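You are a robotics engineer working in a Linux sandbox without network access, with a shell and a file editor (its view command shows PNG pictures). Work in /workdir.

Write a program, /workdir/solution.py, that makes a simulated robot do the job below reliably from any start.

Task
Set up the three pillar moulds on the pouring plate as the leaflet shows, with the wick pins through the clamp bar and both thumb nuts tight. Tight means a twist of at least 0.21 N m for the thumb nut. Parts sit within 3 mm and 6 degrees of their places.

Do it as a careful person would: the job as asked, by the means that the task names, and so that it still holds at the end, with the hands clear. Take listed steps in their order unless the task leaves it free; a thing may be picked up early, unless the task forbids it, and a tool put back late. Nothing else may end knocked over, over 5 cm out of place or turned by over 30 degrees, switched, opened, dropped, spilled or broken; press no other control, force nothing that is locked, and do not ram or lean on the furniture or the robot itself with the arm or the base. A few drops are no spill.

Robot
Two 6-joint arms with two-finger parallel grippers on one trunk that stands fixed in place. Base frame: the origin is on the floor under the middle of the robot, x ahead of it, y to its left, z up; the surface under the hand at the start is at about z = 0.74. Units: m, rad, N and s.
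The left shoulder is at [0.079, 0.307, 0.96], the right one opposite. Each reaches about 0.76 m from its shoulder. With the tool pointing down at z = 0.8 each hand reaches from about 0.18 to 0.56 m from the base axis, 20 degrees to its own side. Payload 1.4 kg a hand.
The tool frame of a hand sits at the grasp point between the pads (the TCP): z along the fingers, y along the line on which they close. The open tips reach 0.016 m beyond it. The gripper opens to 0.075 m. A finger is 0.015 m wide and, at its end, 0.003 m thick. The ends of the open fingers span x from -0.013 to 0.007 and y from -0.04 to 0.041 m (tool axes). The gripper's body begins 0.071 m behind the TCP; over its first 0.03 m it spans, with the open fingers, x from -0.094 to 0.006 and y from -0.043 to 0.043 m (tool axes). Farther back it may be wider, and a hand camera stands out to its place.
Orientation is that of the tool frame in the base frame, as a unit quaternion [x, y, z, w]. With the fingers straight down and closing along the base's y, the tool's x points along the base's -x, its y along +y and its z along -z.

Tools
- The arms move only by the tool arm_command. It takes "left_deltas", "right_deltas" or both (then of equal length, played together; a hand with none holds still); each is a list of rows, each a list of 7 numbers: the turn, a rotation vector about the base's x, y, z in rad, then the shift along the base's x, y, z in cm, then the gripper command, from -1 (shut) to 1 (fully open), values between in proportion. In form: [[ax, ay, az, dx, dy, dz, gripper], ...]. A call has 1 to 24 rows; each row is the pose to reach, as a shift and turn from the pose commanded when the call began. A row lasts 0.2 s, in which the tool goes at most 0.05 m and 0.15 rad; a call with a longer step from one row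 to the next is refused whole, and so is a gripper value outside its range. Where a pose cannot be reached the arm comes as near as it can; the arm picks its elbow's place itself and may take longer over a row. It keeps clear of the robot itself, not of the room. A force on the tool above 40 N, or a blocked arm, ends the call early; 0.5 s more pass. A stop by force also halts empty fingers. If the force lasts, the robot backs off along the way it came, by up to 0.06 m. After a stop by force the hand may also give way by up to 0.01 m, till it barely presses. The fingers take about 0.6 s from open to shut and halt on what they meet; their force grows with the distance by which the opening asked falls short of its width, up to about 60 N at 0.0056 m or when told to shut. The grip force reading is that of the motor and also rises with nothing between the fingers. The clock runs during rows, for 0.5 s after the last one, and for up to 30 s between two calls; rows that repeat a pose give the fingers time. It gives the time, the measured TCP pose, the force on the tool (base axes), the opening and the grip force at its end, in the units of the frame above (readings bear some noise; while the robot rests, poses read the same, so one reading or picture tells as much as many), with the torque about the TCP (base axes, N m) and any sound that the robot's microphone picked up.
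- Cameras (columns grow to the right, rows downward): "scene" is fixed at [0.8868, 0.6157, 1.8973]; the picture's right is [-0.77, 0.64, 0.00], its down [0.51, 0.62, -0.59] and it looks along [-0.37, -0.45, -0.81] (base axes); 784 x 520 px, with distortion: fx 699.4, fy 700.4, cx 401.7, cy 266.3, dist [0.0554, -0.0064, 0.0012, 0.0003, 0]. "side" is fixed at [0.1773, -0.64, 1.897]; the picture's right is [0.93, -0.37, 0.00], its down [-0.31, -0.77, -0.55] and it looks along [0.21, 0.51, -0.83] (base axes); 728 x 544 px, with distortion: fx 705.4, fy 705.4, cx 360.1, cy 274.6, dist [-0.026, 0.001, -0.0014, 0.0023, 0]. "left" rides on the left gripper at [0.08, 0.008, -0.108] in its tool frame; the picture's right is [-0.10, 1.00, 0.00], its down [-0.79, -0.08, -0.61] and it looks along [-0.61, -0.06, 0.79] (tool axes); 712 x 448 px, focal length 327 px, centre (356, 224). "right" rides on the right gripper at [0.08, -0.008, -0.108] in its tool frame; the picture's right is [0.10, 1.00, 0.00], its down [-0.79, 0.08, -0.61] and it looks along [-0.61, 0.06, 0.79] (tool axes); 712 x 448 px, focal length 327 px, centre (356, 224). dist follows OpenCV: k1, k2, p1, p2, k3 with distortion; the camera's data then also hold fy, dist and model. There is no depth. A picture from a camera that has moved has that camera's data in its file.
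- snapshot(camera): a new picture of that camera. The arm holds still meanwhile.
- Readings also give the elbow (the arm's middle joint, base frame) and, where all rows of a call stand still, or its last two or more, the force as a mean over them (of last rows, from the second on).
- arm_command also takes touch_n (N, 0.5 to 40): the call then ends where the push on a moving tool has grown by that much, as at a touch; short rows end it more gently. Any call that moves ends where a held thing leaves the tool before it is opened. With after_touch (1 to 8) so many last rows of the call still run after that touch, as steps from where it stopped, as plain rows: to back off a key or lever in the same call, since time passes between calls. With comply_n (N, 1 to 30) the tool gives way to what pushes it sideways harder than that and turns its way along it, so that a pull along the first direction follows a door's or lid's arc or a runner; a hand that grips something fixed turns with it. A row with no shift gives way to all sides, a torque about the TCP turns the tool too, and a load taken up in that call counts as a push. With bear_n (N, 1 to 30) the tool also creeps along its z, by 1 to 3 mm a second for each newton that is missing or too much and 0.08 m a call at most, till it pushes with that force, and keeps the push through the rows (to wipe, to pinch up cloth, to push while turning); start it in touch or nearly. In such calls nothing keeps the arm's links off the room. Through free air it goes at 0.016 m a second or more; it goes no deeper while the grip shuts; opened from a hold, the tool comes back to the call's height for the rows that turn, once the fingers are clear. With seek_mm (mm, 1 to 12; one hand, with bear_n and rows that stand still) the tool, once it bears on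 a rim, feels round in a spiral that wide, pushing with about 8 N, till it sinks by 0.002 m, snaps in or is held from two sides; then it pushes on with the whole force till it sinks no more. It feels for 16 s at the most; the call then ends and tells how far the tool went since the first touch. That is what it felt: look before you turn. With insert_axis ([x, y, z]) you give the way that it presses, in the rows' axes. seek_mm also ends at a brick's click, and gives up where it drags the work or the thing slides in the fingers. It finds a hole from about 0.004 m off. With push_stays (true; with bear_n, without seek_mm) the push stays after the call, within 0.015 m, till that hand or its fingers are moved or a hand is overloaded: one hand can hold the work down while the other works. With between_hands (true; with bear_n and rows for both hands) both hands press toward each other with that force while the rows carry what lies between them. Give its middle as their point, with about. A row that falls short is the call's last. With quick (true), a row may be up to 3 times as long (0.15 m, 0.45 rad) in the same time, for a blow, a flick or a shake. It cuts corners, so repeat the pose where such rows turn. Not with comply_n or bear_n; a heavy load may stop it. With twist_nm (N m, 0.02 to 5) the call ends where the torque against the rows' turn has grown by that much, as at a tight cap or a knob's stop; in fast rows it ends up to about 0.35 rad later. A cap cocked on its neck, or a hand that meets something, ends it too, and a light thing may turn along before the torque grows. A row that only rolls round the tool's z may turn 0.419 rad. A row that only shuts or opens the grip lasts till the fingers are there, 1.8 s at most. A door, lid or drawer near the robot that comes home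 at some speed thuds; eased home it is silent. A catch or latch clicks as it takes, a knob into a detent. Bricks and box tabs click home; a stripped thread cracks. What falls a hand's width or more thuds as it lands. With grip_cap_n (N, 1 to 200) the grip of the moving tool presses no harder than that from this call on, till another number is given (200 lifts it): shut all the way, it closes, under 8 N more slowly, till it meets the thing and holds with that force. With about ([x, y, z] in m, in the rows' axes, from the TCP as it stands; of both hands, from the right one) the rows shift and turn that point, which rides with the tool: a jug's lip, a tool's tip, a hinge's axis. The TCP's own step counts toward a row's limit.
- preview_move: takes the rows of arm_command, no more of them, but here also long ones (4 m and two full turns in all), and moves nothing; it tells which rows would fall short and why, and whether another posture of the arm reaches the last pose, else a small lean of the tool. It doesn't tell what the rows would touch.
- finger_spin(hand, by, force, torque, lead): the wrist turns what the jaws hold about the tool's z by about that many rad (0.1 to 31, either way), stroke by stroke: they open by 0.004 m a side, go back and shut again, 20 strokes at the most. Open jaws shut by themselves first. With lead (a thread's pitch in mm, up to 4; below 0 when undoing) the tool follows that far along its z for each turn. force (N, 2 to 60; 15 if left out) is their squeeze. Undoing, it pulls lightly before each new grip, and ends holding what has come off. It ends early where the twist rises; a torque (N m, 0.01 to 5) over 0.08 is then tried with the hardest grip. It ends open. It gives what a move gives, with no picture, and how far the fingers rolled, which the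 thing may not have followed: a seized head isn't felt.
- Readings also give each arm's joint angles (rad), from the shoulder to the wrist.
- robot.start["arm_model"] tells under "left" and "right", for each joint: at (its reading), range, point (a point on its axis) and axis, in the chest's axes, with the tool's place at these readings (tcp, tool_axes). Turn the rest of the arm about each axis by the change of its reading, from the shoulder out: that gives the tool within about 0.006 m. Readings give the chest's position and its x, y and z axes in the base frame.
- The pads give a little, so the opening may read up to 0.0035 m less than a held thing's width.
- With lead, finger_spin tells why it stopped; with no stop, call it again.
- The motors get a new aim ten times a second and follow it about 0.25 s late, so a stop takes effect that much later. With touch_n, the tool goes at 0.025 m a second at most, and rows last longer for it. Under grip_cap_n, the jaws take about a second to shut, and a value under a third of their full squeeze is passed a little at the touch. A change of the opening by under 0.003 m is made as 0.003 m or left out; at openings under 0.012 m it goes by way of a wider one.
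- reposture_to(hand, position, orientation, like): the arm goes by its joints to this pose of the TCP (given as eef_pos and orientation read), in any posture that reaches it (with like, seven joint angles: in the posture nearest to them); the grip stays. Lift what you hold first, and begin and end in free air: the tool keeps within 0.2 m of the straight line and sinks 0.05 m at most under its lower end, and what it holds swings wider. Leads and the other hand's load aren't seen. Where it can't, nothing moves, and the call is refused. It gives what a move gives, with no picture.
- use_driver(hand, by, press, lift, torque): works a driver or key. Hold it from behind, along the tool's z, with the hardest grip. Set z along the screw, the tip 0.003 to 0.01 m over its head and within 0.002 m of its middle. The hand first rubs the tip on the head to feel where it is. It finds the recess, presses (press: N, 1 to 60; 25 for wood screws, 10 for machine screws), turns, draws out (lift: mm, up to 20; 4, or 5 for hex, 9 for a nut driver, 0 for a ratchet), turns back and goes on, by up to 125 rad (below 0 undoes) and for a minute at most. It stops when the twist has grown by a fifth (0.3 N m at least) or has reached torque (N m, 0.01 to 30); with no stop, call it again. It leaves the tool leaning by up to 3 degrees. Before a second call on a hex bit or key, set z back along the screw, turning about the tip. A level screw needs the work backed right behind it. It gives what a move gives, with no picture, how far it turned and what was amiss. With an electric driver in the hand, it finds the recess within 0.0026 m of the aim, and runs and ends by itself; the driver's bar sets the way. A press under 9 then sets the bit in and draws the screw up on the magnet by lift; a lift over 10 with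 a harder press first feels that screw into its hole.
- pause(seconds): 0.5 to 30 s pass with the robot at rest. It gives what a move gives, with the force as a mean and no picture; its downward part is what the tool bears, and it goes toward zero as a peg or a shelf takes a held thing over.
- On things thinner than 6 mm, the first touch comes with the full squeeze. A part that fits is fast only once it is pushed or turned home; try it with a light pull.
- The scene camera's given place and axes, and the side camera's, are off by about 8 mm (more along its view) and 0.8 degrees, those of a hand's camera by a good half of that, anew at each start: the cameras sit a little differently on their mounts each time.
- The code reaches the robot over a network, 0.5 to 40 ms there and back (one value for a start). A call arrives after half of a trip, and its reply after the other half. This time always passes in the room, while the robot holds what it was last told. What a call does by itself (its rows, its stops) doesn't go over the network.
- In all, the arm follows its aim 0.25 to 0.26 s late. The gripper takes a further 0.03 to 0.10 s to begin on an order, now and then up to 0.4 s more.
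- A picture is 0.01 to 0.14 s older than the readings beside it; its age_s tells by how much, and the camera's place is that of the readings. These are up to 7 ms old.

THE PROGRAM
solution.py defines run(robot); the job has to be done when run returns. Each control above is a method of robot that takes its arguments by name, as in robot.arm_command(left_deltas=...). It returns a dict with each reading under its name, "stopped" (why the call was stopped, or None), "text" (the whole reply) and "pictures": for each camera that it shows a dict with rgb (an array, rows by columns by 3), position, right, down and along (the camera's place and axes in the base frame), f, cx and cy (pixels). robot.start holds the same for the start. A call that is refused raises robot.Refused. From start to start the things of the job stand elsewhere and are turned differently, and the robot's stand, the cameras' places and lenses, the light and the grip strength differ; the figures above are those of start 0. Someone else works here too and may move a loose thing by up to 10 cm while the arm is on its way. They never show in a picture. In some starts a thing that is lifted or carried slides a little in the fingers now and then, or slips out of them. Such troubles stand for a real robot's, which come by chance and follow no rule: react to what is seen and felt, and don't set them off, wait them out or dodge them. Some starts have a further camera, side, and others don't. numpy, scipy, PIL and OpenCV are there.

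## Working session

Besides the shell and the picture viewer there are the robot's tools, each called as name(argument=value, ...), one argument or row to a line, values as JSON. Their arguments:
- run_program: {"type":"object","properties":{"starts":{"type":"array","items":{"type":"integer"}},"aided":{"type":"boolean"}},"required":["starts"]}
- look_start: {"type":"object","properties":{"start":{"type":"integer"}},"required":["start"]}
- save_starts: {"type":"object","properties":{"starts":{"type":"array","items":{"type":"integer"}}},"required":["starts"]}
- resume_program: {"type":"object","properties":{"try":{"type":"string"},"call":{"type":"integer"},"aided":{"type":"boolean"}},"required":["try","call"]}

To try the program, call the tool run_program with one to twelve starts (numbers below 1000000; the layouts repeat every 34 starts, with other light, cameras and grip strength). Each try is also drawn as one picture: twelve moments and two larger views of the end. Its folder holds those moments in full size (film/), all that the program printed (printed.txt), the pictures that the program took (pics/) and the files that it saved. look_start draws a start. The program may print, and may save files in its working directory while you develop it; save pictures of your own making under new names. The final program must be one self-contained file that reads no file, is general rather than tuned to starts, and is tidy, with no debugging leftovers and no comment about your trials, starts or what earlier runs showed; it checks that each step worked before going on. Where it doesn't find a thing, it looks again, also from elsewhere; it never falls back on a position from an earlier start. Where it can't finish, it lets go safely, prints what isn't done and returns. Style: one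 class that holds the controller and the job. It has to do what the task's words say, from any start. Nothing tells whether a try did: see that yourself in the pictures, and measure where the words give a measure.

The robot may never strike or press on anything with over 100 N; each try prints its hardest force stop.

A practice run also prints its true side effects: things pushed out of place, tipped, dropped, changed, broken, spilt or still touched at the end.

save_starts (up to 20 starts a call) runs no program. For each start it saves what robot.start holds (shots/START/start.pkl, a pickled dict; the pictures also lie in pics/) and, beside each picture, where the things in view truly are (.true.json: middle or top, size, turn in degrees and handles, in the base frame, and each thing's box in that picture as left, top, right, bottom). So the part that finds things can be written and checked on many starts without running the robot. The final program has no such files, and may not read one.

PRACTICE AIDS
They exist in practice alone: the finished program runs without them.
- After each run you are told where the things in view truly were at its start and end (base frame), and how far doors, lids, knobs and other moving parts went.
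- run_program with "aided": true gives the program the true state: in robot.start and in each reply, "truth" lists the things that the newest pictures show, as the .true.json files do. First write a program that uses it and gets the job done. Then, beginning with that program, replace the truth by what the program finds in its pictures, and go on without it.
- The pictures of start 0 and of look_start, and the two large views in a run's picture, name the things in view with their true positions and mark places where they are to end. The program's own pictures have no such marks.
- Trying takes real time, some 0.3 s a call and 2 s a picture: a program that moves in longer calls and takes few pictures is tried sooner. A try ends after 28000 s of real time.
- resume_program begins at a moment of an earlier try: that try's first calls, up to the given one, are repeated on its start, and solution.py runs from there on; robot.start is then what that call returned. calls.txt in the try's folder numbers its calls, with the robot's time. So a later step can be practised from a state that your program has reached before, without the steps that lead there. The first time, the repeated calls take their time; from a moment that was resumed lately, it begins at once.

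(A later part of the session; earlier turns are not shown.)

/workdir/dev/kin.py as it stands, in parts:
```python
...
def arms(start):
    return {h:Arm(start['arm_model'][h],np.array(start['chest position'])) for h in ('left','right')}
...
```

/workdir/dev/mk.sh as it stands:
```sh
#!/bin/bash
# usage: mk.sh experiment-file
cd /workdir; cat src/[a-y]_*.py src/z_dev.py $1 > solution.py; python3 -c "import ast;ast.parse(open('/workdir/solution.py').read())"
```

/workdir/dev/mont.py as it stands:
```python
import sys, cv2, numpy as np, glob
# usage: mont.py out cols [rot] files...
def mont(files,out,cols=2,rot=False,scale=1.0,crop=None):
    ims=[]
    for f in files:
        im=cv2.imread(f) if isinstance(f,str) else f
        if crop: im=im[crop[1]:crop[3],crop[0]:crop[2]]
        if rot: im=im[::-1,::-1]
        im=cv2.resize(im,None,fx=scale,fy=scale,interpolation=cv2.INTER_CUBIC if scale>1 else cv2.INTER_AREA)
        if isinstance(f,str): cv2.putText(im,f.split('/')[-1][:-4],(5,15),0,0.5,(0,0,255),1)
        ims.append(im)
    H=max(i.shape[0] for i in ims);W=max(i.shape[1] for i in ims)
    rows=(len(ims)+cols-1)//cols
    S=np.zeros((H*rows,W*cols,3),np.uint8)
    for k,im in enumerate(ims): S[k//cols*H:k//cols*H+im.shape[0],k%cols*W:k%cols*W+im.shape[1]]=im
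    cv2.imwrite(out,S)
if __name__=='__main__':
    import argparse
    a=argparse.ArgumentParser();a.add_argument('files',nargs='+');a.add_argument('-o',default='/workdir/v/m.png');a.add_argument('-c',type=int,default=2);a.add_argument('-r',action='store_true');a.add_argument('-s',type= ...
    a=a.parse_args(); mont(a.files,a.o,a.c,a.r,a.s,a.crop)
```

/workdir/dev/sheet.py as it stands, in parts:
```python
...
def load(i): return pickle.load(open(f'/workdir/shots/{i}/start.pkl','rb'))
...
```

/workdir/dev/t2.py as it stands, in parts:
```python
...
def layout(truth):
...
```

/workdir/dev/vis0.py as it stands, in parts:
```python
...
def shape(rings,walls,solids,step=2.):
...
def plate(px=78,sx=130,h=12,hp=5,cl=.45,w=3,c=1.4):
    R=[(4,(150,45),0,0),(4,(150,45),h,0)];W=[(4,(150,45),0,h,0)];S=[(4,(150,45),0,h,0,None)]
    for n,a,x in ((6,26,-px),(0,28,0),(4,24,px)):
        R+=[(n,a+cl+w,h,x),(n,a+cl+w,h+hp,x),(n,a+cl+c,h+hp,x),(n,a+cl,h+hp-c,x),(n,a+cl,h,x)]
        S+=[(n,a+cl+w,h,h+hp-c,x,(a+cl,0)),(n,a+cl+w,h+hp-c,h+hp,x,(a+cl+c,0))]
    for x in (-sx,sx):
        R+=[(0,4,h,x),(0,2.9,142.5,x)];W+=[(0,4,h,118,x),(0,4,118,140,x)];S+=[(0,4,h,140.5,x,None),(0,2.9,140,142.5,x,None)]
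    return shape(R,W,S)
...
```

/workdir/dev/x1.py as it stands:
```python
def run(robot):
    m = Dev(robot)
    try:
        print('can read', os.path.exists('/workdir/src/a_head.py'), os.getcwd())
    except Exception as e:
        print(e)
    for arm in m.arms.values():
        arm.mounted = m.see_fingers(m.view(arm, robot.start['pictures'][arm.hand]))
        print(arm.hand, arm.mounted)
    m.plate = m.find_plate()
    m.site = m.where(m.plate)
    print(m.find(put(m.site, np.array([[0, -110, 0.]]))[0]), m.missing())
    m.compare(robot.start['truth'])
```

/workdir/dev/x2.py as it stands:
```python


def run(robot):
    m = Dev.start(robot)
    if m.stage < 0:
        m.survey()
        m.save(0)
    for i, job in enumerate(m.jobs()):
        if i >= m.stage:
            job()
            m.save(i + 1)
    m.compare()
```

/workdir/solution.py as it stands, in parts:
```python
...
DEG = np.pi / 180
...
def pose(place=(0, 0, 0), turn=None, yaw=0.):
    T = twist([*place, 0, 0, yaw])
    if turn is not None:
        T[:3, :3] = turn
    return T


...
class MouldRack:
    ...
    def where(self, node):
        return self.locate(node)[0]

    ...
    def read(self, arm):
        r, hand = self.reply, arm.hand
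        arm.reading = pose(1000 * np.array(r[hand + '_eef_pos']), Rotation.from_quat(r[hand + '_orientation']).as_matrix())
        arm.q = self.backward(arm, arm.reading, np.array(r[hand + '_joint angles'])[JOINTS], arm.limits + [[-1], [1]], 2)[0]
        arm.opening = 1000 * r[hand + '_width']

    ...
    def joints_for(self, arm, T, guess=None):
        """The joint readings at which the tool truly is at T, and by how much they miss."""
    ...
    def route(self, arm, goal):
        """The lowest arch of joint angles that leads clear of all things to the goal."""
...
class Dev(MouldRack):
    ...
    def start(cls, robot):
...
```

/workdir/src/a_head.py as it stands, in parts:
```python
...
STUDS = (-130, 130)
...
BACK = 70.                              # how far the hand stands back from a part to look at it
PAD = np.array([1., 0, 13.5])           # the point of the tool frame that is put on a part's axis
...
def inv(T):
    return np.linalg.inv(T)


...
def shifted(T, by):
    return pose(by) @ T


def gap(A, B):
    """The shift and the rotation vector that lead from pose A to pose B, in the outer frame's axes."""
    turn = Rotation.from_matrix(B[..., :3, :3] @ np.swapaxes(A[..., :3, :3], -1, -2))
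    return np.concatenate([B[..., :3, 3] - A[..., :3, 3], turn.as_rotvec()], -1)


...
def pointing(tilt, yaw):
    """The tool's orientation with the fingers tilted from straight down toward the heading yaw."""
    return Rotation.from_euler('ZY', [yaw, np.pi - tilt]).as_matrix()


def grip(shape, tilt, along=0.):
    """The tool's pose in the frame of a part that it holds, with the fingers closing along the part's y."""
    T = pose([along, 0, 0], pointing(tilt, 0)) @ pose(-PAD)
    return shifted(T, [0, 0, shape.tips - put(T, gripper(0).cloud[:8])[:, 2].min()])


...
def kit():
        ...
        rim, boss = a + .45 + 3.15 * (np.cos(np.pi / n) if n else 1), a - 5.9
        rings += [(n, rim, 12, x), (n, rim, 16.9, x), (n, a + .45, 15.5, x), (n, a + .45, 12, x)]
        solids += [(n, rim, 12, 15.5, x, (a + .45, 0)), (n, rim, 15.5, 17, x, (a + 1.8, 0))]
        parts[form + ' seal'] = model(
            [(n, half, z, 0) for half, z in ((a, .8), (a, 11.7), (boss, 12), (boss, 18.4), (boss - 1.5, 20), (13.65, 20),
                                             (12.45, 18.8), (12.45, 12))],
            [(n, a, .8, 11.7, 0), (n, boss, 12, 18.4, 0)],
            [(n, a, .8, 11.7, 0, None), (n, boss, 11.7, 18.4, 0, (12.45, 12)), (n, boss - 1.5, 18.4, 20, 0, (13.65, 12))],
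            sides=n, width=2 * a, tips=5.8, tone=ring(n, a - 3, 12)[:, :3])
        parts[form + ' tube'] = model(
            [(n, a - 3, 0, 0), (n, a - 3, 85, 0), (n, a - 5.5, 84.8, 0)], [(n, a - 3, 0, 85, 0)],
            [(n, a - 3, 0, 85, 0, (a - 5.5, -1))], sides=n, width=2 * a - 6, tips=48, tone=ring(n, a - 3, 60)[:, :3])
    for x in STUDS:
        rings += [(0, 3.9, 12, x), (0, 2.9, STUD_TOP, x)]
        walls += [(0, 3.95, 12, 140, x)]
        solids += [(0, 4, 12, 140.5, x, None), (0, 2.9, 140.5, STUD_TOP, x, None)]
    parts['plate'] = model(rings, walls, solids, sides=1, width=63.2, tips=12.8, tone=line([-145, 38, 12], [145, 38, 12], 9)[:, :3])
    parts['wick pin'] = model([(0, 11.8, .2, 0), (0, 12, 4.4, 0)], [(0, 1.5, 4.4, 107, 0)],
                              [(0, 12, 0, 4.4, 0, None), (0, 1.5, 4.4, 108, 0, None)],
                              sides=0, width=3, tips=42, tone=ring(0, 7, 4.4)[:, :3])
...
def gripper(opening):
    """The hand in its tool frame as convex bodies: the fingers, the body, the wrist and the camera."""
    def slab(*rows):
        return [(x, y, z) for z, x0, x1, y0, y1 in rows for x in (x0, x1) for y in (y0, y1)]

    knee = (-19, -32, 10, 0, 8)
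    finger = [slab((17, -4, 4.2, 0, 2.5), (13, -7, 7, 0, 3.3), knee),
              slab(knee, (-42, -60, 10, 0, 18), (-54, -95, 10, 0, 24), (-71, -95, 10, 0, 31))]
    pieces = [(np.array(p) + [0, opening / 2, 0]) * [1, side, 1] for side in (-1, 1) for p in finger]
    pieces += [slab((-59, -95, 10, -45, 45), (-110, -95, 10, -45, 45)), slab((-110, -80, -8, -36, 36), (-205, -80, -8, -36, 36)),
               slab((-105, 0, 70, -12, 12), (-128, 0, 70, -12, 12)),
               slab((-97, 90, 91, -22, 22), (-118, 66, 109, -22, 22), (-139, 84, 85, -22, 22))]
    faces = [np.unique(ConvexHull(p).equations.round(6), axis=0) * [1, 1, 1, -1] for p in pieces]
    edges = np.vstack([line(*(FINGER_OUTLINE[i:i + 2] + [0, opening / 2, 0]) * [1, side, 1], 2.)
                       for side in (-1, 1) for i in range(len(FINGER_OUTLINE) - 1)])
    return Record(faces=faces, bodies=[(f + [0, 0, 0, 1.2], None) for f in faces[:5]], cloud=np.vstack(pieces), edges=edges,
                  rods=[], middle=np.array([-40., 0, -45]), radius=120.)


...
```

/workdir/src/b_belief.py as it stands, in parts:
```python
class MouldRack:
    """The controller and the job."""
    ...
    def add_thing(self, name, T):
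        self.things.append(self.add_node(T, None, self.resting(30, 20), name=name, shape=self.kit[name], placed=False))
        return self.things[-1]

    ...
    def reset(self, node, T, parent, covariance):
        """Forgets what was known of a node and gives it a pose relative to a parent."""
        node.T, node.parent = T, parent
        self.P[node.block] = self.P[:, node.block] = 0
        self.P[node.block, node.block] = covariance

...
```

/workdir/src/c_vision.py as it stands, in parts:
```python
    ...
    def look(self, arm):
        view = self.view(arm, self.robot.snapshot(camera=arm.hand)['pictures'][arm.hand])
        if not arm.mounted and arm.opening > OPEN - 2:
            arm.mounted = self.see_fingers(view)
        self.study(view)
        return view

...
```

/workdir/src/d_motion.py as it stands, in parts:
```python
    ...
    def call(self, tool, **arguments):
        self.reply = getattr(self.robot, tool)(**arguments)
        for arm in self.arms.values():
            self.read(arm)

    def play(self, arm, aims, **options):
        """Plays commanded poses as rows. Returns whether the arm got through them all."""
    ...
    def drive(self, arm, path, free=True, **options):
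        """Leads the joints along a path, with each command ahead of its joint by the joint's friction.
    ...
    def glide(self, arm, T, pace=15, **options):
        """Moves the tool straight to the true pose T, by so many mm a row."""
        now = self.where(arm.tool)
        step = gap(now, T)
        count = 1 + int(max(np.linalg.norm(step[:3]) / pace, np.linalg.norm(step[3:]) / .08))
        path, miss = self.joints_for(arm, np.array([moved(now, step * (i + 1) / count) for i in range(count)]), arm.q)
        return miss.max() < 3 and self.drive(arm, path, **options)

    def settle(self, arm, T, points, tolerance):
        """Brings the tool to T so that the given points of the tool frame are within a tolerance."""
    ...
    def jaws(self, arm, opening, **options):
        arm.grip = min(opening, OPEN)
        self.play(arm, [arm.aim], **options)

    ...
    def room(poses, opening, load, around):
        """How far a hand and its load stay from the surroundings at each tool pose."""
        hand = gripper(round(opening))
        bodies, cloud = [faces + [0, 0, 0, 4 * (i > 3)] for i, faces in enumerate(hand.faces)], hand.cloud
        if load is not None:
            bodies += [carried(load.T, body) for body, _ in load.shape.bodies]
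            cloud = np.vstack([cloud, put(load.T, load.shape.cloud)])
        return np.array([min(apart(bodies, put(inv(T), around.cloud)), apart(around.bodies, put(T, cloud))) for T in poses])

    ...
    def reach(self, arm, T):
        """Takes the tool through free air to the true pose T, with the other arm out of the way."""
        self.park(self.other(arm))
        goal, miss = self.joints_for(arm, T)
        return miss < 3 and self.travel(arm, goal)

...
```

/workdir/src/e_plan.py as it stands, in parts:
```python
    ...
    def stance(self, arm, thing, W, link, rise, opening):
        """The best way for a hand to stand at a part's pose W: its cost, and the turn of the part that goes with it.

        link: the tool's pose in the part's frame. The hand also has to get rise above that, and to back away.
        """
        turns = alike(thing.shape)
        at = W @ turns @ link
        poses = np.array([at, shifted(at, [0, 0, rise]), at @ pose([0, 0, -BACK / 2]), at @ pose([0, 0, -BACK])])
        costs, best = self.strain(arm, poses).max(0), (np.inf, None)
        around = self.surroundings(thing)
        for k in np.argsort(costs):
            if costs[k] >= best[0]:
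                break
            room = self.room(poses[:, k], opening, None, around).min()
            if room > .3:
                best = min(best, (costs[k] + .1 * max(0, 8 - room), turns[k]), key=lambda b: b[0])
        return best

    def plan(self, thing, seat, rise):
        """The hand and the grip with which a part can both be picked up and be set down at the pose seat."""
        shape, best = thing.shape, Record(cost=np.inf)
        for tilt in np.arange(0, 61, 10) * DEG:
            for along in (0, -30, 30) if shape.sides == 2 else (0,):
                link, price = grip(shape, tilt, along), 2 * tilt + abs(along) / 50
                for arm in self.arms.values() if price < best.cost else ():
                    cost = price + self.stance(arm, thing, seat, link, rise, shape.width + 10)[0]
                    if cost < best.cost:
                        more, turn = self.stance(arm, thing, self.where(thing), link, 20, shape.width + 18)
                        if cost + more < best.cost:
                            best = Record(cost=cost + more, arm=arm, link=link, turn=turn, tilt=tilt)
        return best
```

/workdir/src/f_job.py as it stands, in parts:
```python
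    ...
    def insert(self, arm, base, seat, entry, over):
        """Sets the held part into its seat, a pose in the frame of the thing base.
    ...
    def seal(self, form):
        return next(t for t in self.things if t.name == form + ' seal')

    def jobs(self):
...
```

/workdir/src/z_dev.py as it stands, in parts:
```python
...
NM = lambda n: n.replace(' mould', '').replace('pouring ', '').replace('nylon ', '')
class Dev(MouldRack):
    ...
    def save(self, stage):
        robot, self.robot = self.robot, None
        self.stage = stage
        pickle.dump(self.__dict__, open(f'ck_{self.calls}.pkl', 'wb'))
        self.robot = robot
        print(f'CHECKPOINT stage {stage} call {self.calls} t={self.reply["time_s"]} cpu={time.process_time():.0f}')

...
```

```bash
cd /workdir
sed -i 's/costs, best = self.strain(arm, poses).max(0), (np.inf, None)/costs, best = self.strain(arm, poses.reshape(-1, 4, 4)).reshape(4, -1).max(0), (np.inf, None)/' src/e_plan.py
dev/mk.sh dev/x2.py; echo /workdir/runs/011_start21/ck_30.pkl > dev/resume.txt; tail -3 runs/011_start21/calls.txt | cut -c1-200
cat > dev/p1.py <<'E'
exec(open('/workdir/solution.py').read())
m=Dev.start(Record(start={'time_s':1}))
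t=time.time()
for name,x in (('hexagon seal',-78),('round seal',0),('square seal',78)):
    th=next(t for t in m.things if t.name==name)
    p=m.plan(th,m.where(m.plate)@pose([x,0,12]),22); print(name,p.cost,p.arm.hand,p.tilt/DEG,time.time()-t)
    g,miss=m.joints_for(p.arm,m.where(th)@p.turn@p.link@pose([0,0,-70])); r=m.route(p.arm,g); print(len(r),time.time()-t)
E
python3 dev/p1.py
```

```text
28 75.6 s arm_command
29 78.4 s arm_command
30 78.4 s snapshot
hexagon seal 0.9563992740039313 left 0.0 0.13846468925476074
12 0.22458696365356445
round seal 1.0521637394233596 left 0.0 0.6103434562683105
12 0.6709201335906982Traceback (most recent call last):
  File "/workdir/dev/p1.py", line 6, in <module>
    p=m.plan(th,m.where(m.plate)@pose([x,0,12]),22); print(name,p.cost,p.arm.hand,p.tilt/DEG,time.time()-t)
                                                                       ^^^^^
AttributeError: 'types.SimpleNamespace' object has no attribute 'arm'
```

```bash
cd /workdir; ls runs/007_start21/pics/*.png runs/006_start0/pics/*.png runs/005_start0/pics/*.png | xargs -n1 basename | tr '\n' ' '; ls -t v | head -20; python3 dev/mont.py -r -o v/m.png -c 4 -s 0.5 $(ls runs/007_start21/pics/*_left.png | head -16)
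```

```text
000_left.png 000_right.png 000_scene.png 000_side.png 002_left.png 004_left.png 007_left.png 009_left.png 011_left.png 013_left.png 016_left.png 018_left.png 020_left.png 023_left.png 000_left.png 000_right.png 000_scene.png 000_side.png 002_left.png 004_left.png 007_left.png 009_left.png 011_left.png 015_left.png 017_left.png 021_left.png 023_left.png 026_left.png 028_left.png 030_left.png 033_left.png 035_left.png 037_left.png 040_left.png 043_right.png 046_right.png 048_right.png 050_right.png 054_right.png 056_right.png 059_right.png 061_right.png 000_left.png 000_right.png 000_scene.png 000_side.png 006_left.png 008_left.png 011_left.png 013_left.png 015_left.png 018_left.png 020_left.png 021_left.png 024_right.png 026_right.png 028_right.png 031_right.png 033_right.png 035_right.png 038_right.png 044_left.png m.png
d13.png
d12.png
d11.png
m1.png
m2.png
m3.png
sheet_side_30.png
sheet_side_24.png
sheet_side_18.png
sheet_side_12.png
sheet_side_6.png
sheet_side_0.png
sheet_scene_30.png
sheet_scene_24.png
sheet_scene_18.png
sheet_scene_12.png
sheet_scene_6.png
sheet_scene_0.png
```

View /workdir/v/m.png

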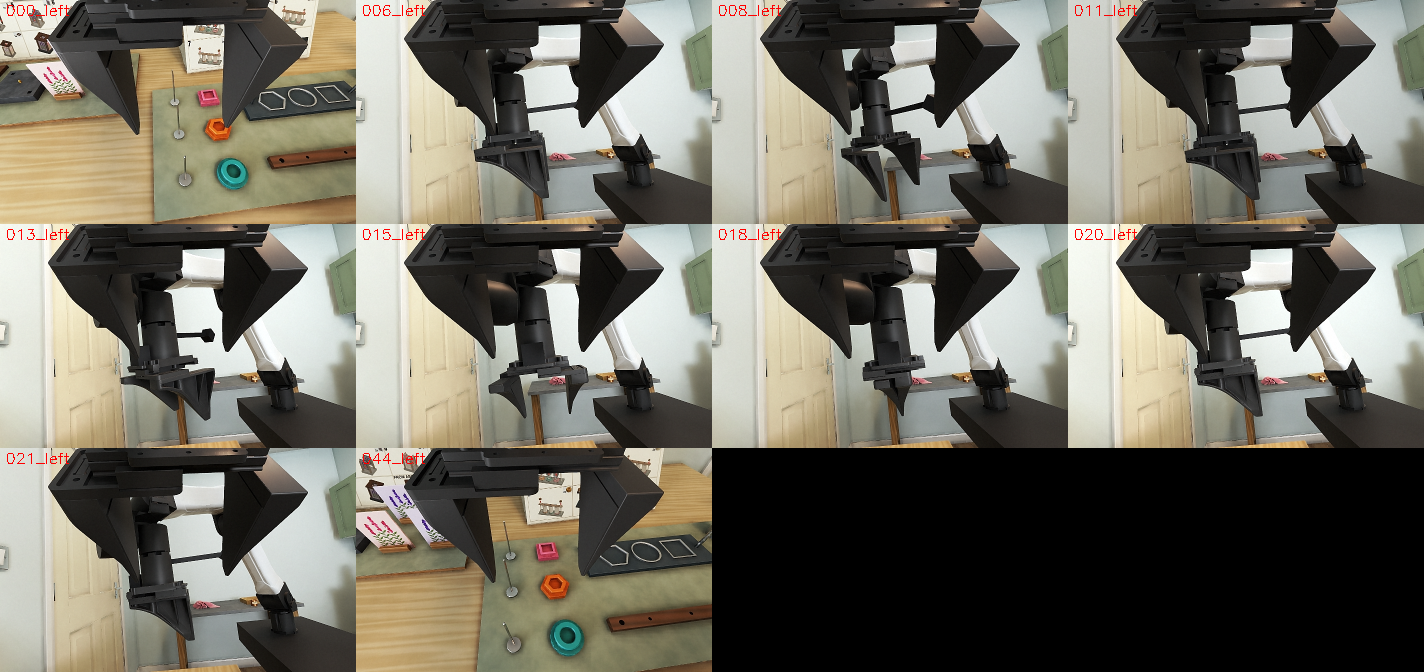

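```bash
cd /workdir; python3 - <<'E'
from PIL import Image
import numpy as np
out=[]
for n in ('015','018','021','008'):
    im=Image.open(f'runs/007_start21/pics/{n}_left.png').rotate(180).crop((210,200,480,420)).resize((675,550),Image.LANCZOS)
    a=(np.array(im)/255.)**.55; out.append((a*255).astype('uint8'))
Image.fromarray(np.vstack([np.hstack(out[:2]),np.hstack(out[2:])])).save('v/m.png')
E
```

```text
(no output)
```

View /workdir/v/m.png

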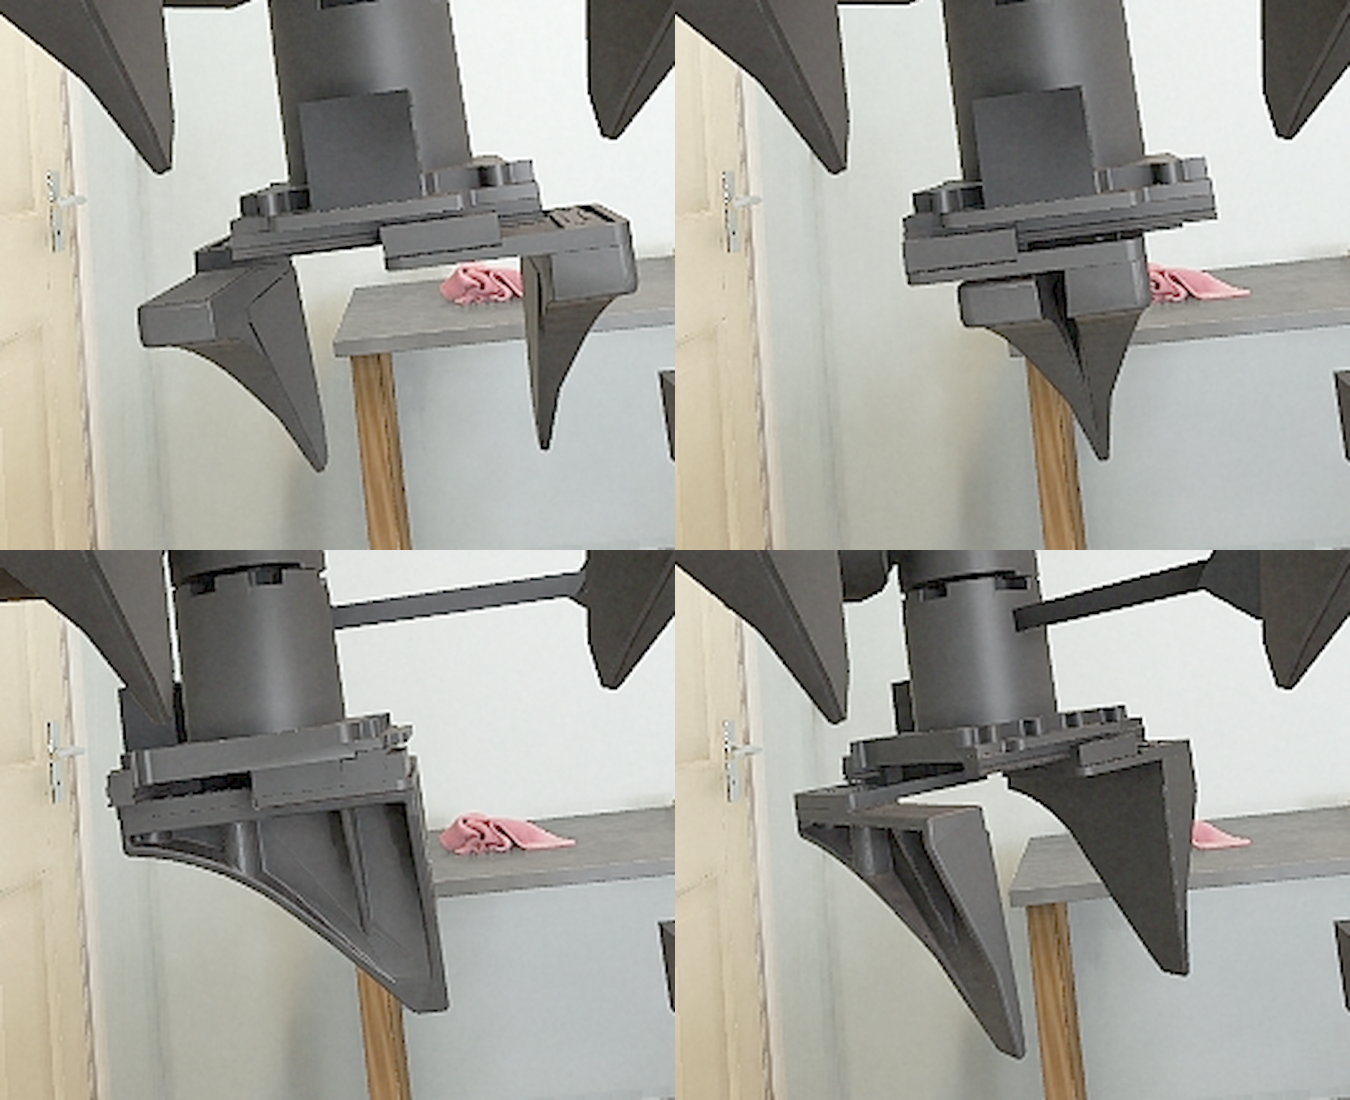

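```bash
cd /workdir
python3 - <<'E'
s=open('src/a_head.py').read()
s=s.replace("sides=n, width=2 * a, tips=5.8,","sides=n, width=2 * boss, tips=12.6,").replace("width=2 * a - 6, tips=48,","width=2 * a - 6, tips=54,")
s=s.replace("(-54, -95, 10, 0, 24), (-71, -95, 10, 0, 31))]","(-54, -95, 10, 0, 24), (-71, -95, 10, 0, 25))]")
s=s.replace("slab((-59, -95, 10, -45, 45), (-110, -95, 10, -45, 45))","slab((-62, -94, 7, -43, 43), (-110, -94, 7, -43, 43))")
open('src/a_head.py','w').write(s)
s=open('src/d_motion.py').read()
s=s.replace("4 * (i > 3)","3 * (i > 3)")
open('src/d_motion.py','w').write(s)
for f in ('e_plan','f_job'):
    s=open(f'src/{f}.py').read()
    s=s.replace("shape.width + 10","shape.width + 6")
    open(f'src/{f}.py','w').write(s)
E
cat > dev/feas.py <<'E'
import sys,json,glob; sys.path.insert(0,'/workdir/dev')
from t2 import layout
exec(''.join(open(f).read() for f in sorted(glob.glob('/workdir/src/[a-z]_*.py'))))
def world(k):
    s0=pickle.load(open(f'/workdir/shots/{k}/start.pkl','rb'))
    tr=sum((json.load(open(f))['things'] for f in glob.glob(f'/workdir/shots/{k}/pics/*.true.json')),[])
    m=MouldRack(Record(start=s0))
    for n,T in layout(tr):
        if n=='board': continue
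        if n=='clamp bar':
            b=[t for t in tr if t['name']==n]
            if b: T=pose([*(1000*np.array(b[0]['centre'][:2])),751],yaw=b[0]['yaw']*DEG)
        t=m.add_thing(NM(n),T)
    m.plate=m.things[0]; m.site=m.where(m.plate)
    return m
if __name__=='__main__':
  drag=float(sys.argv[1])
  for k in [int(a) for a in sys.argv[2:]] or range(34):
    m=world(k); out=[]; P=m.plate.T[:2,3].copy()
    m.plate.T=shifted(m.plate.T,[-drag,0,0])
    for job in list(m.jobs())+[partial(m.mount,'thumb nut',m.plate,pose([x,0,141]),2,15) for x in STUDS]:
        name,base,seat,entry,over=job.args
        th=min((t for t in m.things if t.name==name and t.parent is None),key=lambda t:np.linalg.norm(t.T[:3,3]-m.where(base)[:3,3]))
        p=m.plan(th,m.where(base)@seat,over)
        if p.cost<np.inf: out.append(f"{p.arm.hand[0].upper()}{p.tilt/DEG:02.0f}:{p.cost:.1f}")
        else:
            c=[(m.stance(a,th,m.where(base)@seat,grip(th.shape,t*DEG),over,th.shape.width+6)[0]+2*t*DEG,a.hand[0],t) for a in m.arms.values() for t in range(0,61,10)]
            c=min(c); out.append('  XXXX ' if c[0]==np.inf else f'({c[1]}{c[2]:02d})  ')
        m.reset(th,inv(m.where(m.plate))@m.where(base)@seat,m.plate,0)
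    print(f'{k:2d}',P.round(),' '.join(out),flush=True)
E
(python3 dev/feas.py 0 $(seq 0 16) > v/f0.txt & python3 dev/feas.py 0 $(seq 17 33) > v/f1.txt; wait); cat v/f0.txt v/f1.txt | sort -k2,2
```

```text
13 [408. 230.] L00:0.1 L00:0.1 L00:0.7 L00:0.4 L00:0.1 L00:0.2 L00:0.4 L10:0.6 L00:0.6 L00:1.6 L00:1.7 L10:1.8 L10:1.1 L20:1.3
12 [410. 125.] L00:0.1 L00:0.1 L00:0.8 L00:0.3 L00:0.2 L00:0.3 L00:0.7 L30:1.1 L20:1.0 L00:1.6 L20:2.1 R10:2.0 L30:1.6 R20:1.2
29 [411. 192.] L00:0.1 L00:0.1 L00:0.8 L00:0.4 L00:0.1 L00:0.2 L00:0.5 L20:0.7 L10:0.8 L00:1.6 L10:1.8 L10:1.8 L20:1.2 R20:1.3
11 [413. 242.] L00:0.1 L00:0.1 L00:0.8 L10:0.5 L00:0.2 L00:0.2 L00:0.4 L10:0.6 L00:0.6 L00:1.7 L00:1.7 L00:1.7 L10:1.0 L20:1.3
30 [413. 254.] L00:0.1 L00:0.1 L00:0.8 L10:0.5 L00:0.2 L00:0.2 L00:0.4 L10:0.5 L00:0.6 L00:1.7 L00:1.6 L00:1.7 L10:1.0 L20:1.2
25 [414. 230.] L00:0.1 L00:0.1 L00:0.8 L10:0.5 L00:0.2 L00:0.2 L00:0.4 L10:0.6 L00:0.7 L00:1.6 L10:1.7 L10:1.8 L10:1.1 L20:1.3
 3 [417. 254.] L00:0.1 L00:0.1 L00:0.8 L10:0.6 L00:0.2 L00:0.2 L00:0.4 L10:0.5 L00:0.6 L00:1.7 L00:1.7 L00:1.7 L10:1.0 L20:1.2
21 [455. 129.] L00:0.1 L00:0.2 L10:1.0 L10:0.4 L00:0.3 L00:0.6 L10:0.9 L30:1.2 L20:1.3 L10:2.0 L30:2.4 R20:2.1 L40:1.9 R20:1.3
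 9 [456.  97.] L00:0.2 L00:0.2 L10:1.1 L10:0.4 L10:0.4 L10:0.7 L20:1.1 R40:1.4 R30:1.3 L10:2.1 L30:2.6 R20:2.1 L40:2.0 R20:1.3
 7 [458.  67.] L00:0.2 L00:0.3 L10:1.2 L10:0.4 L10:0.4 L20:0.7 L20:1.2 R30:1.1 R30:1.3 L10:2.3 L40:2.7 R10:2.1 L50:2.3 R20:1.3
22 [458. 139.] L00:0.1 L00:0.2 L10:1.0 L10:0.5 L00:0.4 L00:0.5 L10:1.0 L30:1.1 L20:1.2 L00:2.0 L20:2.3 L20:2.1 L30:1.7 R20:1.4
31 [458. 180.] L00:0.1 L00:0.1 L10:1.0 L10:0.5 L00:0.3 L00:0.4 L00:0.8 L30:1.1 L20:1.1 L00:1.8 L20:2.0 L20:2.0 L30:1.6 R30:1.6
33 [464. 230.] L00:0.2 L00:0.1 L10:1.0 L20:0.7 L10:0.4 L00:0.3 L00:0.7 L20:0.8 L10:1.1 L00:1.8 L10:1.8 L10:1.9 L20:1.3 L30:1.6
20 [465. 139.] L00:0.2 L00:0.2 L10:1.0 L10:0.5 L00:0.4 L00:0.6 L10:1.0 L30:1.1 L20:1.2 L00:2.1 L20:2.2 L20:2.1 L30:1.7 R20:1.4
27 [466.  55.] L00:0.3 L00:0.4 L20:1.4 L10:0.5 L10:0.5 L20:0.8 L20:1.3 R30:1.1 R30:1.3 L20:2.4 L40:2.8 R10:2.1 L50:2.3 R20:1.3
19 [500. 187.] L00:0.3 L00:0.3 L10:1.1 L20:0.7 L10:0.4 L10:0.7 L10:1.2 L30:1.2 L20:1.3 L00:2.3 L20:2.2 L20:2.1 L30:1.7 R30:1.7
 4 [504. 202.] L00:0.3 L00:0.3 L10:1.1 L20:0.7 L10:0.4 L10:0.7 L10:1.3 L30:1.1 L20:1.2 L00:2.3 L20:2.1 L20:2.1 L30:1.6 R40:1.9
 8 [507. 189.] L00:0.4 L00:0.3 L10:1.1 L20:0.8 L10:0.4 L10:0.7 L10:1.4 L30:1.1 L20:1.2 L00:2.6 L20:2.1 L20:2.1 L30:1.6 R30:1.7
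28 [508.  80.] L00:1.1 L10:0.5 L20:1.4 L10:0.6 L20:0.7 L20:0.8 L30:1.6 R40:1.5 R30:1.6 L30:2.9 L40:2.8 R20:2.1 L50:2.4 R20:1.4
32 [508. 280.] L00:0.5 L00:0.3 L20:1.4 L30:1.1 L10:0.5 L10:0.6 L30:1.4 L20:0.9 L20:1.1 L00:2.2 L20:2.0 L20:2.0 L20:1.3 L30:1.6
 2 [509. 180.] L00:0.4 L00:0.3 L10:1.1 L20:0.7 L10:0.5 L20:0.7 L10:1.4 L30:1.4 L30:1.3 L20:2.9 L20:2.4 L20:2.2 L40:1.9 R30:1.7
18 [510. 275.] L00:0.5 L00:0.3 L20:1.4 L30:1.1 L10:0.5 L10:0.6 L30:1.5 L20:1.0 L20:1.1 L20:3.3 L20:2.0 L20:2.0 L20:1.3 L30:1.7
26 [511. 182.] L00:0.4 L00:0.3 L10:1.2 L20:0.8 L10:0.5 L20:0.7 L10:1.5 L30:1.3 L30:1.3 L20:2.9 L20:2.2 L20:2.1 L30:1.8 R30:1.7
 0 [514.  45.] L00:1.5 L20:0.8 L30:1.8 L10:0.7 L20:0.7 L30:1.1 L30:1.7 R40:1.4 R30:1.3 L30:3.0 L50:3.1 R20:2.1 R50:2.4 R20:1.4
24 [515. 151.] L00:0.7 L00:0.4 L10:1.3 L20:0.8 L10:0.5 L20:0.7 L30:1.5 L40:1.4 L30:1.3 L20:3.0 L30:2.4 L30:2.4 L40:1.9 R30:1.6
 6 [551. 145.] L00:1.7 L10:0.7 L20:1.4 L30:1.1 L20:0.7 L20:0.8 L30:1.5 L40:2.0 L30:1.5   XXXX  L30:2.6 L30:2.5 L50:2.3 R40:1.9
16 [552. 281.] L50:1.9 L10:0.5 L30:1.7 L30:1.3 L20:0.7 L20:0.7 L30:1.5 L30:1.1 L30:1.2   XXXX  L20:2.1 L20:2.2 L30:1.6 L40:2.0
17 [553. 275.] L50:1.9 L10:0.5 L30:1.7 L30:1.4 L20:0.7 L20:0.7 L30:1.5 L30:1.1 L30:1.2   XXXX  L20:2.1 L20:2.2 L30:1.6 L40:2.0
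10 [557. 148.] L50:2.1 L20:0.8 L20:1.5 L30:1.1 L20:0.7 L20:0.8 L30:1.5 L50:2.0 L30:1.5   XXXX  L30:2.5 L30:2.5 L40:2.2 R40:1.9
 1 [558. 180.] L00:1.8 L10:0.6 L20:1.4 L30:1.1 L20:0.7 L20:0.8 L30:1.5 L40:1.6 L30:1.4   XXXX  L30:2.4 L30:2.4 L40:2.0 R40:2.0
 5 [560. 183.] L00:2.0 L10:0.7 L20:1.5 L30:1.1 L20:0.7 L20:0.8 L30:1.5 L40:1.6 L30:1.3   XXXX  L30:2.4 L30:2.4 L40:2.0 R40:2.0
14 [563.  41.] L50:2.3 L30:1.2 L40:2.1 L20:1.0 L30:1.1 L40:1.5 L40:1.7 R40:1.7 R40:1.5 L50:4.9 (l20)   R30:2.4 (l30)   R30:1.6
15 [565. 198.] L50:2.0 L10:0.7 L30:1.7 L30:1.2 L20:0.7 L20:0.8 L30:1.5 L40:1.5 L30:1.3   XXXX  L30:2.4 L30:2.4 L40:1.9 R40:2.1
23 [565. 294.] L50:1.9 L10:0.5 L30:1.8 L40:1.5 L20:0.9 L20:0.7 L30:1.4 L30:1.1 L30:1.2   XXXX  L20:2.3 L20:2.2 L30:1.6 L40:1.9
```

```bash
cd /workdir; python3 dev/feas.py 45 6 16 17 10 1 5 14 15 23; dev/mk.sh dev/x2.py
```

```text
 6 [551. 145.] L00:0.6 L00:0.4 L20:1.4 L10:0.5 L30:1.1 L20:0.7 L30:1.5 R50:1.8 L30:1.4 L20:2.9 L30:2.6 L30:2.4 L50:2.3 R30:1.6
16 [552. 281.] L00:0.7 L00:0.3 L30:1.7 L20:0.7 L30:1.3 L10:0.6 L10:1.4 L30:1.1 L20:1.1 L00:2.3 L20:2.0 L20:2.0 L30:1.6 L40:2.0
17 [553. 275.] L00:0.8 L00:0.3 L30:1.7 L20:0.7 L30:1.4 L10:0.6 L10:1.4 L30:1.1 L20:1.1 (l00)   L20:2.0 L20:2.0 L30:1.6 L40:2.0
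10 [557. 148.] L00:0.8 L00:0.4 L20:1.4 L10:0.6 L30:1.1 L20:0.7 L30:1.5 L40:1.8 L30:1.4 L20:3.0 L30:2.5 L30:2.4 L40:2.2 R30:1.6
 1 [558. 180.] L00:0.6 L00:0.4 L20:1.4 L10:0.6 L30:1.1 L20:0.7 L30:1.5 L40:1.5 L30:1.3 L20:2.9 L30:2.4 L20:2.2 L40:2.0 R30:1.8
 5 [560. 183.] L00:0.7 L00:0.4 L20:1.4 L10:0.6 L30:1.1 L20:0.7 L30:1.5 L40:1.5 L30:1.3 L20:3.0 L30:2.4 L20:2.2 L40:2.0 R30:1.8
14 [563.  41.] L00:2.1 L20:0.8 L30:1.8 L10:0.7 L20:0.9 L30:1.1 L40:1.7 R40:1.4 R30:1.3 L30:3.3 R50:3.2 R20:2.1 R50:2.3 R20:1.4
15 [565. 198.] L00:1.1 L00:0.4 L30:1.7 L20:0.7 L30:1.2 L20:0.7 L30:1.5 L40:1.4 L30:1.2 L30:3.9 L30:2.4 L20:2.1 L40:1.9 R40:1.9
23 [565. 294.] L50:1.9 L00:0.4 L30:1.8 L20:0.8 L40:1.5 L10:0.6 L30:1.4 L30:1.1 L20:1.1   XXXX  L20:2.0 L20:2.0 L30:1.6 L40:1.9
```

resume_program(
  try="011_start21",
  call=30,
  aided=true,
)

```text
start 21: the program crashed; ended at 88 s after 7 calls; force stops 0; side effects: mr seal hexagon is still touched; picture: runs/012_start21/film.png
truly, at the start (base frame, m): pouring plate middle [0.455, 0.129, 0.822], turned -89.0 degrees; hexagon seal middle [0.391, 0.358, 0.761], turned -89.0 degrees; wick pin middle [0.49, 0.45, 0.805], turned -89.0 degrees; hexagon mould tube middle [0.3, -0.104, 0.793], turned -89.0 degrees; round seal middle [0.291, 0.356, 0.761], turned -89.0 degrees; wick pin middle [0.39, 0.448, 0.805], turned -89.0 degrees; round mould tube middle [0.5, -0.1, 0.793], turned -89.0 degrees; square seal middle [0.491, 0.36, 0.761], turned -89.0 degrees; wick pin middle [0.29, 0.446, 0.805], turned -89.0 degrees; square mould tube middle [0.4, -0.102, 0.793], turned -89.0 degrees; clamp bar middle [0.305, 0.126, 0.757], turned -89.0 degrees; nylon collar middle [0.301, -0.194, 0.755], turned -89.0 degrees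; nylon collar middle [0.366, -0.193, 0.755], turned -89.0 degrees; thumb nut middle [0.436, -0.191, 0.758], turned -89.0 degrees; thumb nut middle [0.506, -0.19, 0.758], turned -89.0 degrees; lavender pane middle [0.553, 0.62, 0.807], turned -90.0 degrees
truly, at the end (base frame, m): pouring plate middle [0.455, 0.129, 0.822], turned -89.0 degrees; hexagon seal middle [0.392, 0.358, 0.761], turned -89.0 degrees; wick pin middle [0.49, 0.45, 0.805], turned -89.0 degrees; hexagon mould tube middle [0.3, -0.104, 0.793], turned -89.0 degrees; round seal middle [0.291, 0.356, 0.761], turned -89.0 degrees; wick pin middle [0.39, 0.448, 0.805], turned -89.0 degrees; round mould tube middle [0.5, -0.1, 0.793], turned -89.0 degrees; square seal middle [0.491, 0.36, 0.761], turned -89.0 degrees; wick pin middle [0.29, 0.446, 0.805], turned -89.0 degrees; square mould tube middle [0.4, -0.102, 0.793], turned -89.0 degrees; clamp bar middle [0.305, 0.126, 0.757], turned -89.0 degrees; nylon collar middle [0.301, -0.194, 0.755], turned -89.0 degrees; nylon collar middle [0.366, -0.193, 0.755], turned -89.0 degrees; thumb nut middle [0.436, -0.191, 0.758], turned -89.0 degrees; thumb nut middle [0.506, -0.19, 0.758], turned -89.0 degrees; pillar mould work board middle [0.395, 0.128, 0.745], turned -89.0 degrees
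hexagon seal plan 0.16859409542201997 left 0.0
  look 33 left t=84.5 al=True [-1.7  2.6  0.4] [ 0.1 -0.2  0.1] ppl0.65 hse0.70 sse0.69 wpi0.71 wpi0.73 wpi0.72 0.2
  look 35 left t=86.3 al=True [-1.7 -1.7  0.2] [-0.1 -0.  -0.1] ppl0.63 hse0.71 sse0.72 wpi0.67 wpi0.72 wpi0.71 0.2
  settle True 1 [[0.6, 0.1, 0.1]] sag [ 1. -1.  2. -3.  0.  1.] fr [1. 4. 4. 5. 2. 2.]
  jaws 0 25.0 56.3 88.5
Traceback (most recent call last):
  File "solution.py", line 1078, in run
    job()
    ~~~^^
  File "solution.py", line 961, in mount
    raise RuntimeError(name)
RuntimeError: hexagon seal
```

```bash
cd /workdir; ls runs/012_start21/pics runs/012_start21/film; cat runs/012_start21/calls.txt | tail; python3 dev/mont.py -r -o v/m.png -c 2 -s 1 runs/012_start21/pics/*_left.png runs/012_start21/film/11*
```

```text
runs/012_start21/film:
00_0s.png
01_7s.png
02_19s.png
03_25s.png
04_31s.png
05_38s.png
06_54s.png
07_63s.png
08_69s.png
09_76s.png
10_86s.png
11_88s.png

runs/012_start21/pics:
042_right.json
042_right.png
046_left.json
046_left.png
048_left.json
048_left.png
28 75.6 s arm_command
29 78.4 s arm_command
30 78.4 s snapshot
31 81.3 s arm_command
32 84.5 s arm_command
33 84.5 s snapshot
34 86.3 s arm_command
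35 86.3 s snapshot
36 87.5 s arm_command
37 88.5 s arm_command
```

View /workdir/v/m.png

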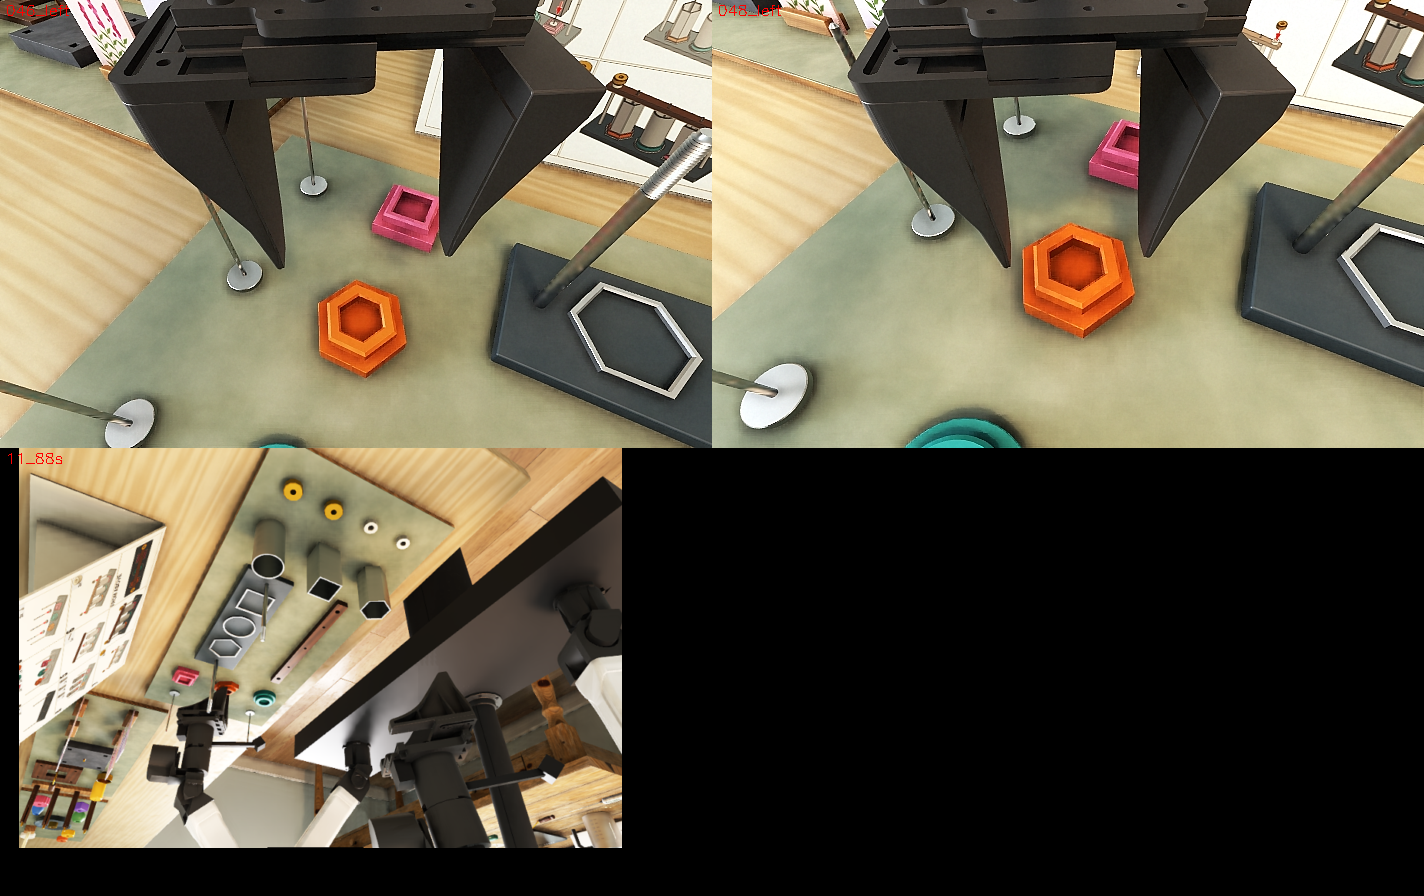

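```bash
cd /workdir; cat > dev/x3.py <<'E'


def run(robot):
    m = Dev.start(robot)
    thing = m.seal('hexagon')
    plan = m.plan(thing, m.where(m.plate) @ pose([-78, 0, 12]), 22)
    arm = plan.arm
    def target(back):
        return m.where(thing) @ plan.turn @ plan.link @ pose([0, 0, -back])
    arm.grip = 70
    m.reach(arm, target(BACK)); m.look(arm)
    arm.grip = 58
    m.glide(arm, target(16)); m.look(arm)
    m.settle(arm, target(0), PAD[None], .7)
    for cap in (3, 6, 10, 15, 25, 40, 200):
        m.jaws(arm, 0, grip_cap_n=cap)
        m.call('pause', seconds=1)
        print(cap, arm.opening, m.reply['left_finger_force'], m.reply['left_ft_force'])
        if cap in (6, 200): m.look(arm)
    m.jaws(arm, 58)
    m.look(arm)
    # touch the board with shut fingers
    m.glide(arm, target(40))
    W = m.where(m.plate) @ pose([-200, -110, 0]) @ pose([0, 0, 0], pointing(0, np.pi / 2))
    m.jaws(arm, 0)
    m.reach(arm, shifted(W, [0, 0, 17 + 40])); m.look(arm)
    m.glide(arm, shifted(W, [0, 0, 17 + 10])); m.look(arm)
    for h in (6, 4, 3, 2, 1, 0, -1, -2, -3, -4, -6, -8, -10):
        m.drive(arm, [m.joints_for(arm, shifted(W, [0, 0, 17 + h]), arm.q)[0]], free=h > 3)
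        print(h, (m.where(arm.tool)[:3, 3] - W[:3, 3]), m.reply['left_ft_force'])
    m.look(arm)
    m.glide(arm, shifted(W, [0, 0, 17 + 30]), free=False)
    a0 = arm.aim
    print('touch')
    m.glide(arm, shifted(W, [0, 0, 17 - 10]), pace=3, touch_n=5)
    print(m.reply['text'])
    print((m.where(arm.tool)[:3, 3] - W[:3, 3]))
    r0 = arm.reading
    m.play(arm, [shifted(arm.aim, [0, 0, 10]), shifted(arm.aim, [0, 0, 20])])
    print(gap(r0, arm.reading), gap(arm.aim, arm.reading))
E
dev/mk.sh dev/x3.py
```

```text
(no output)
```

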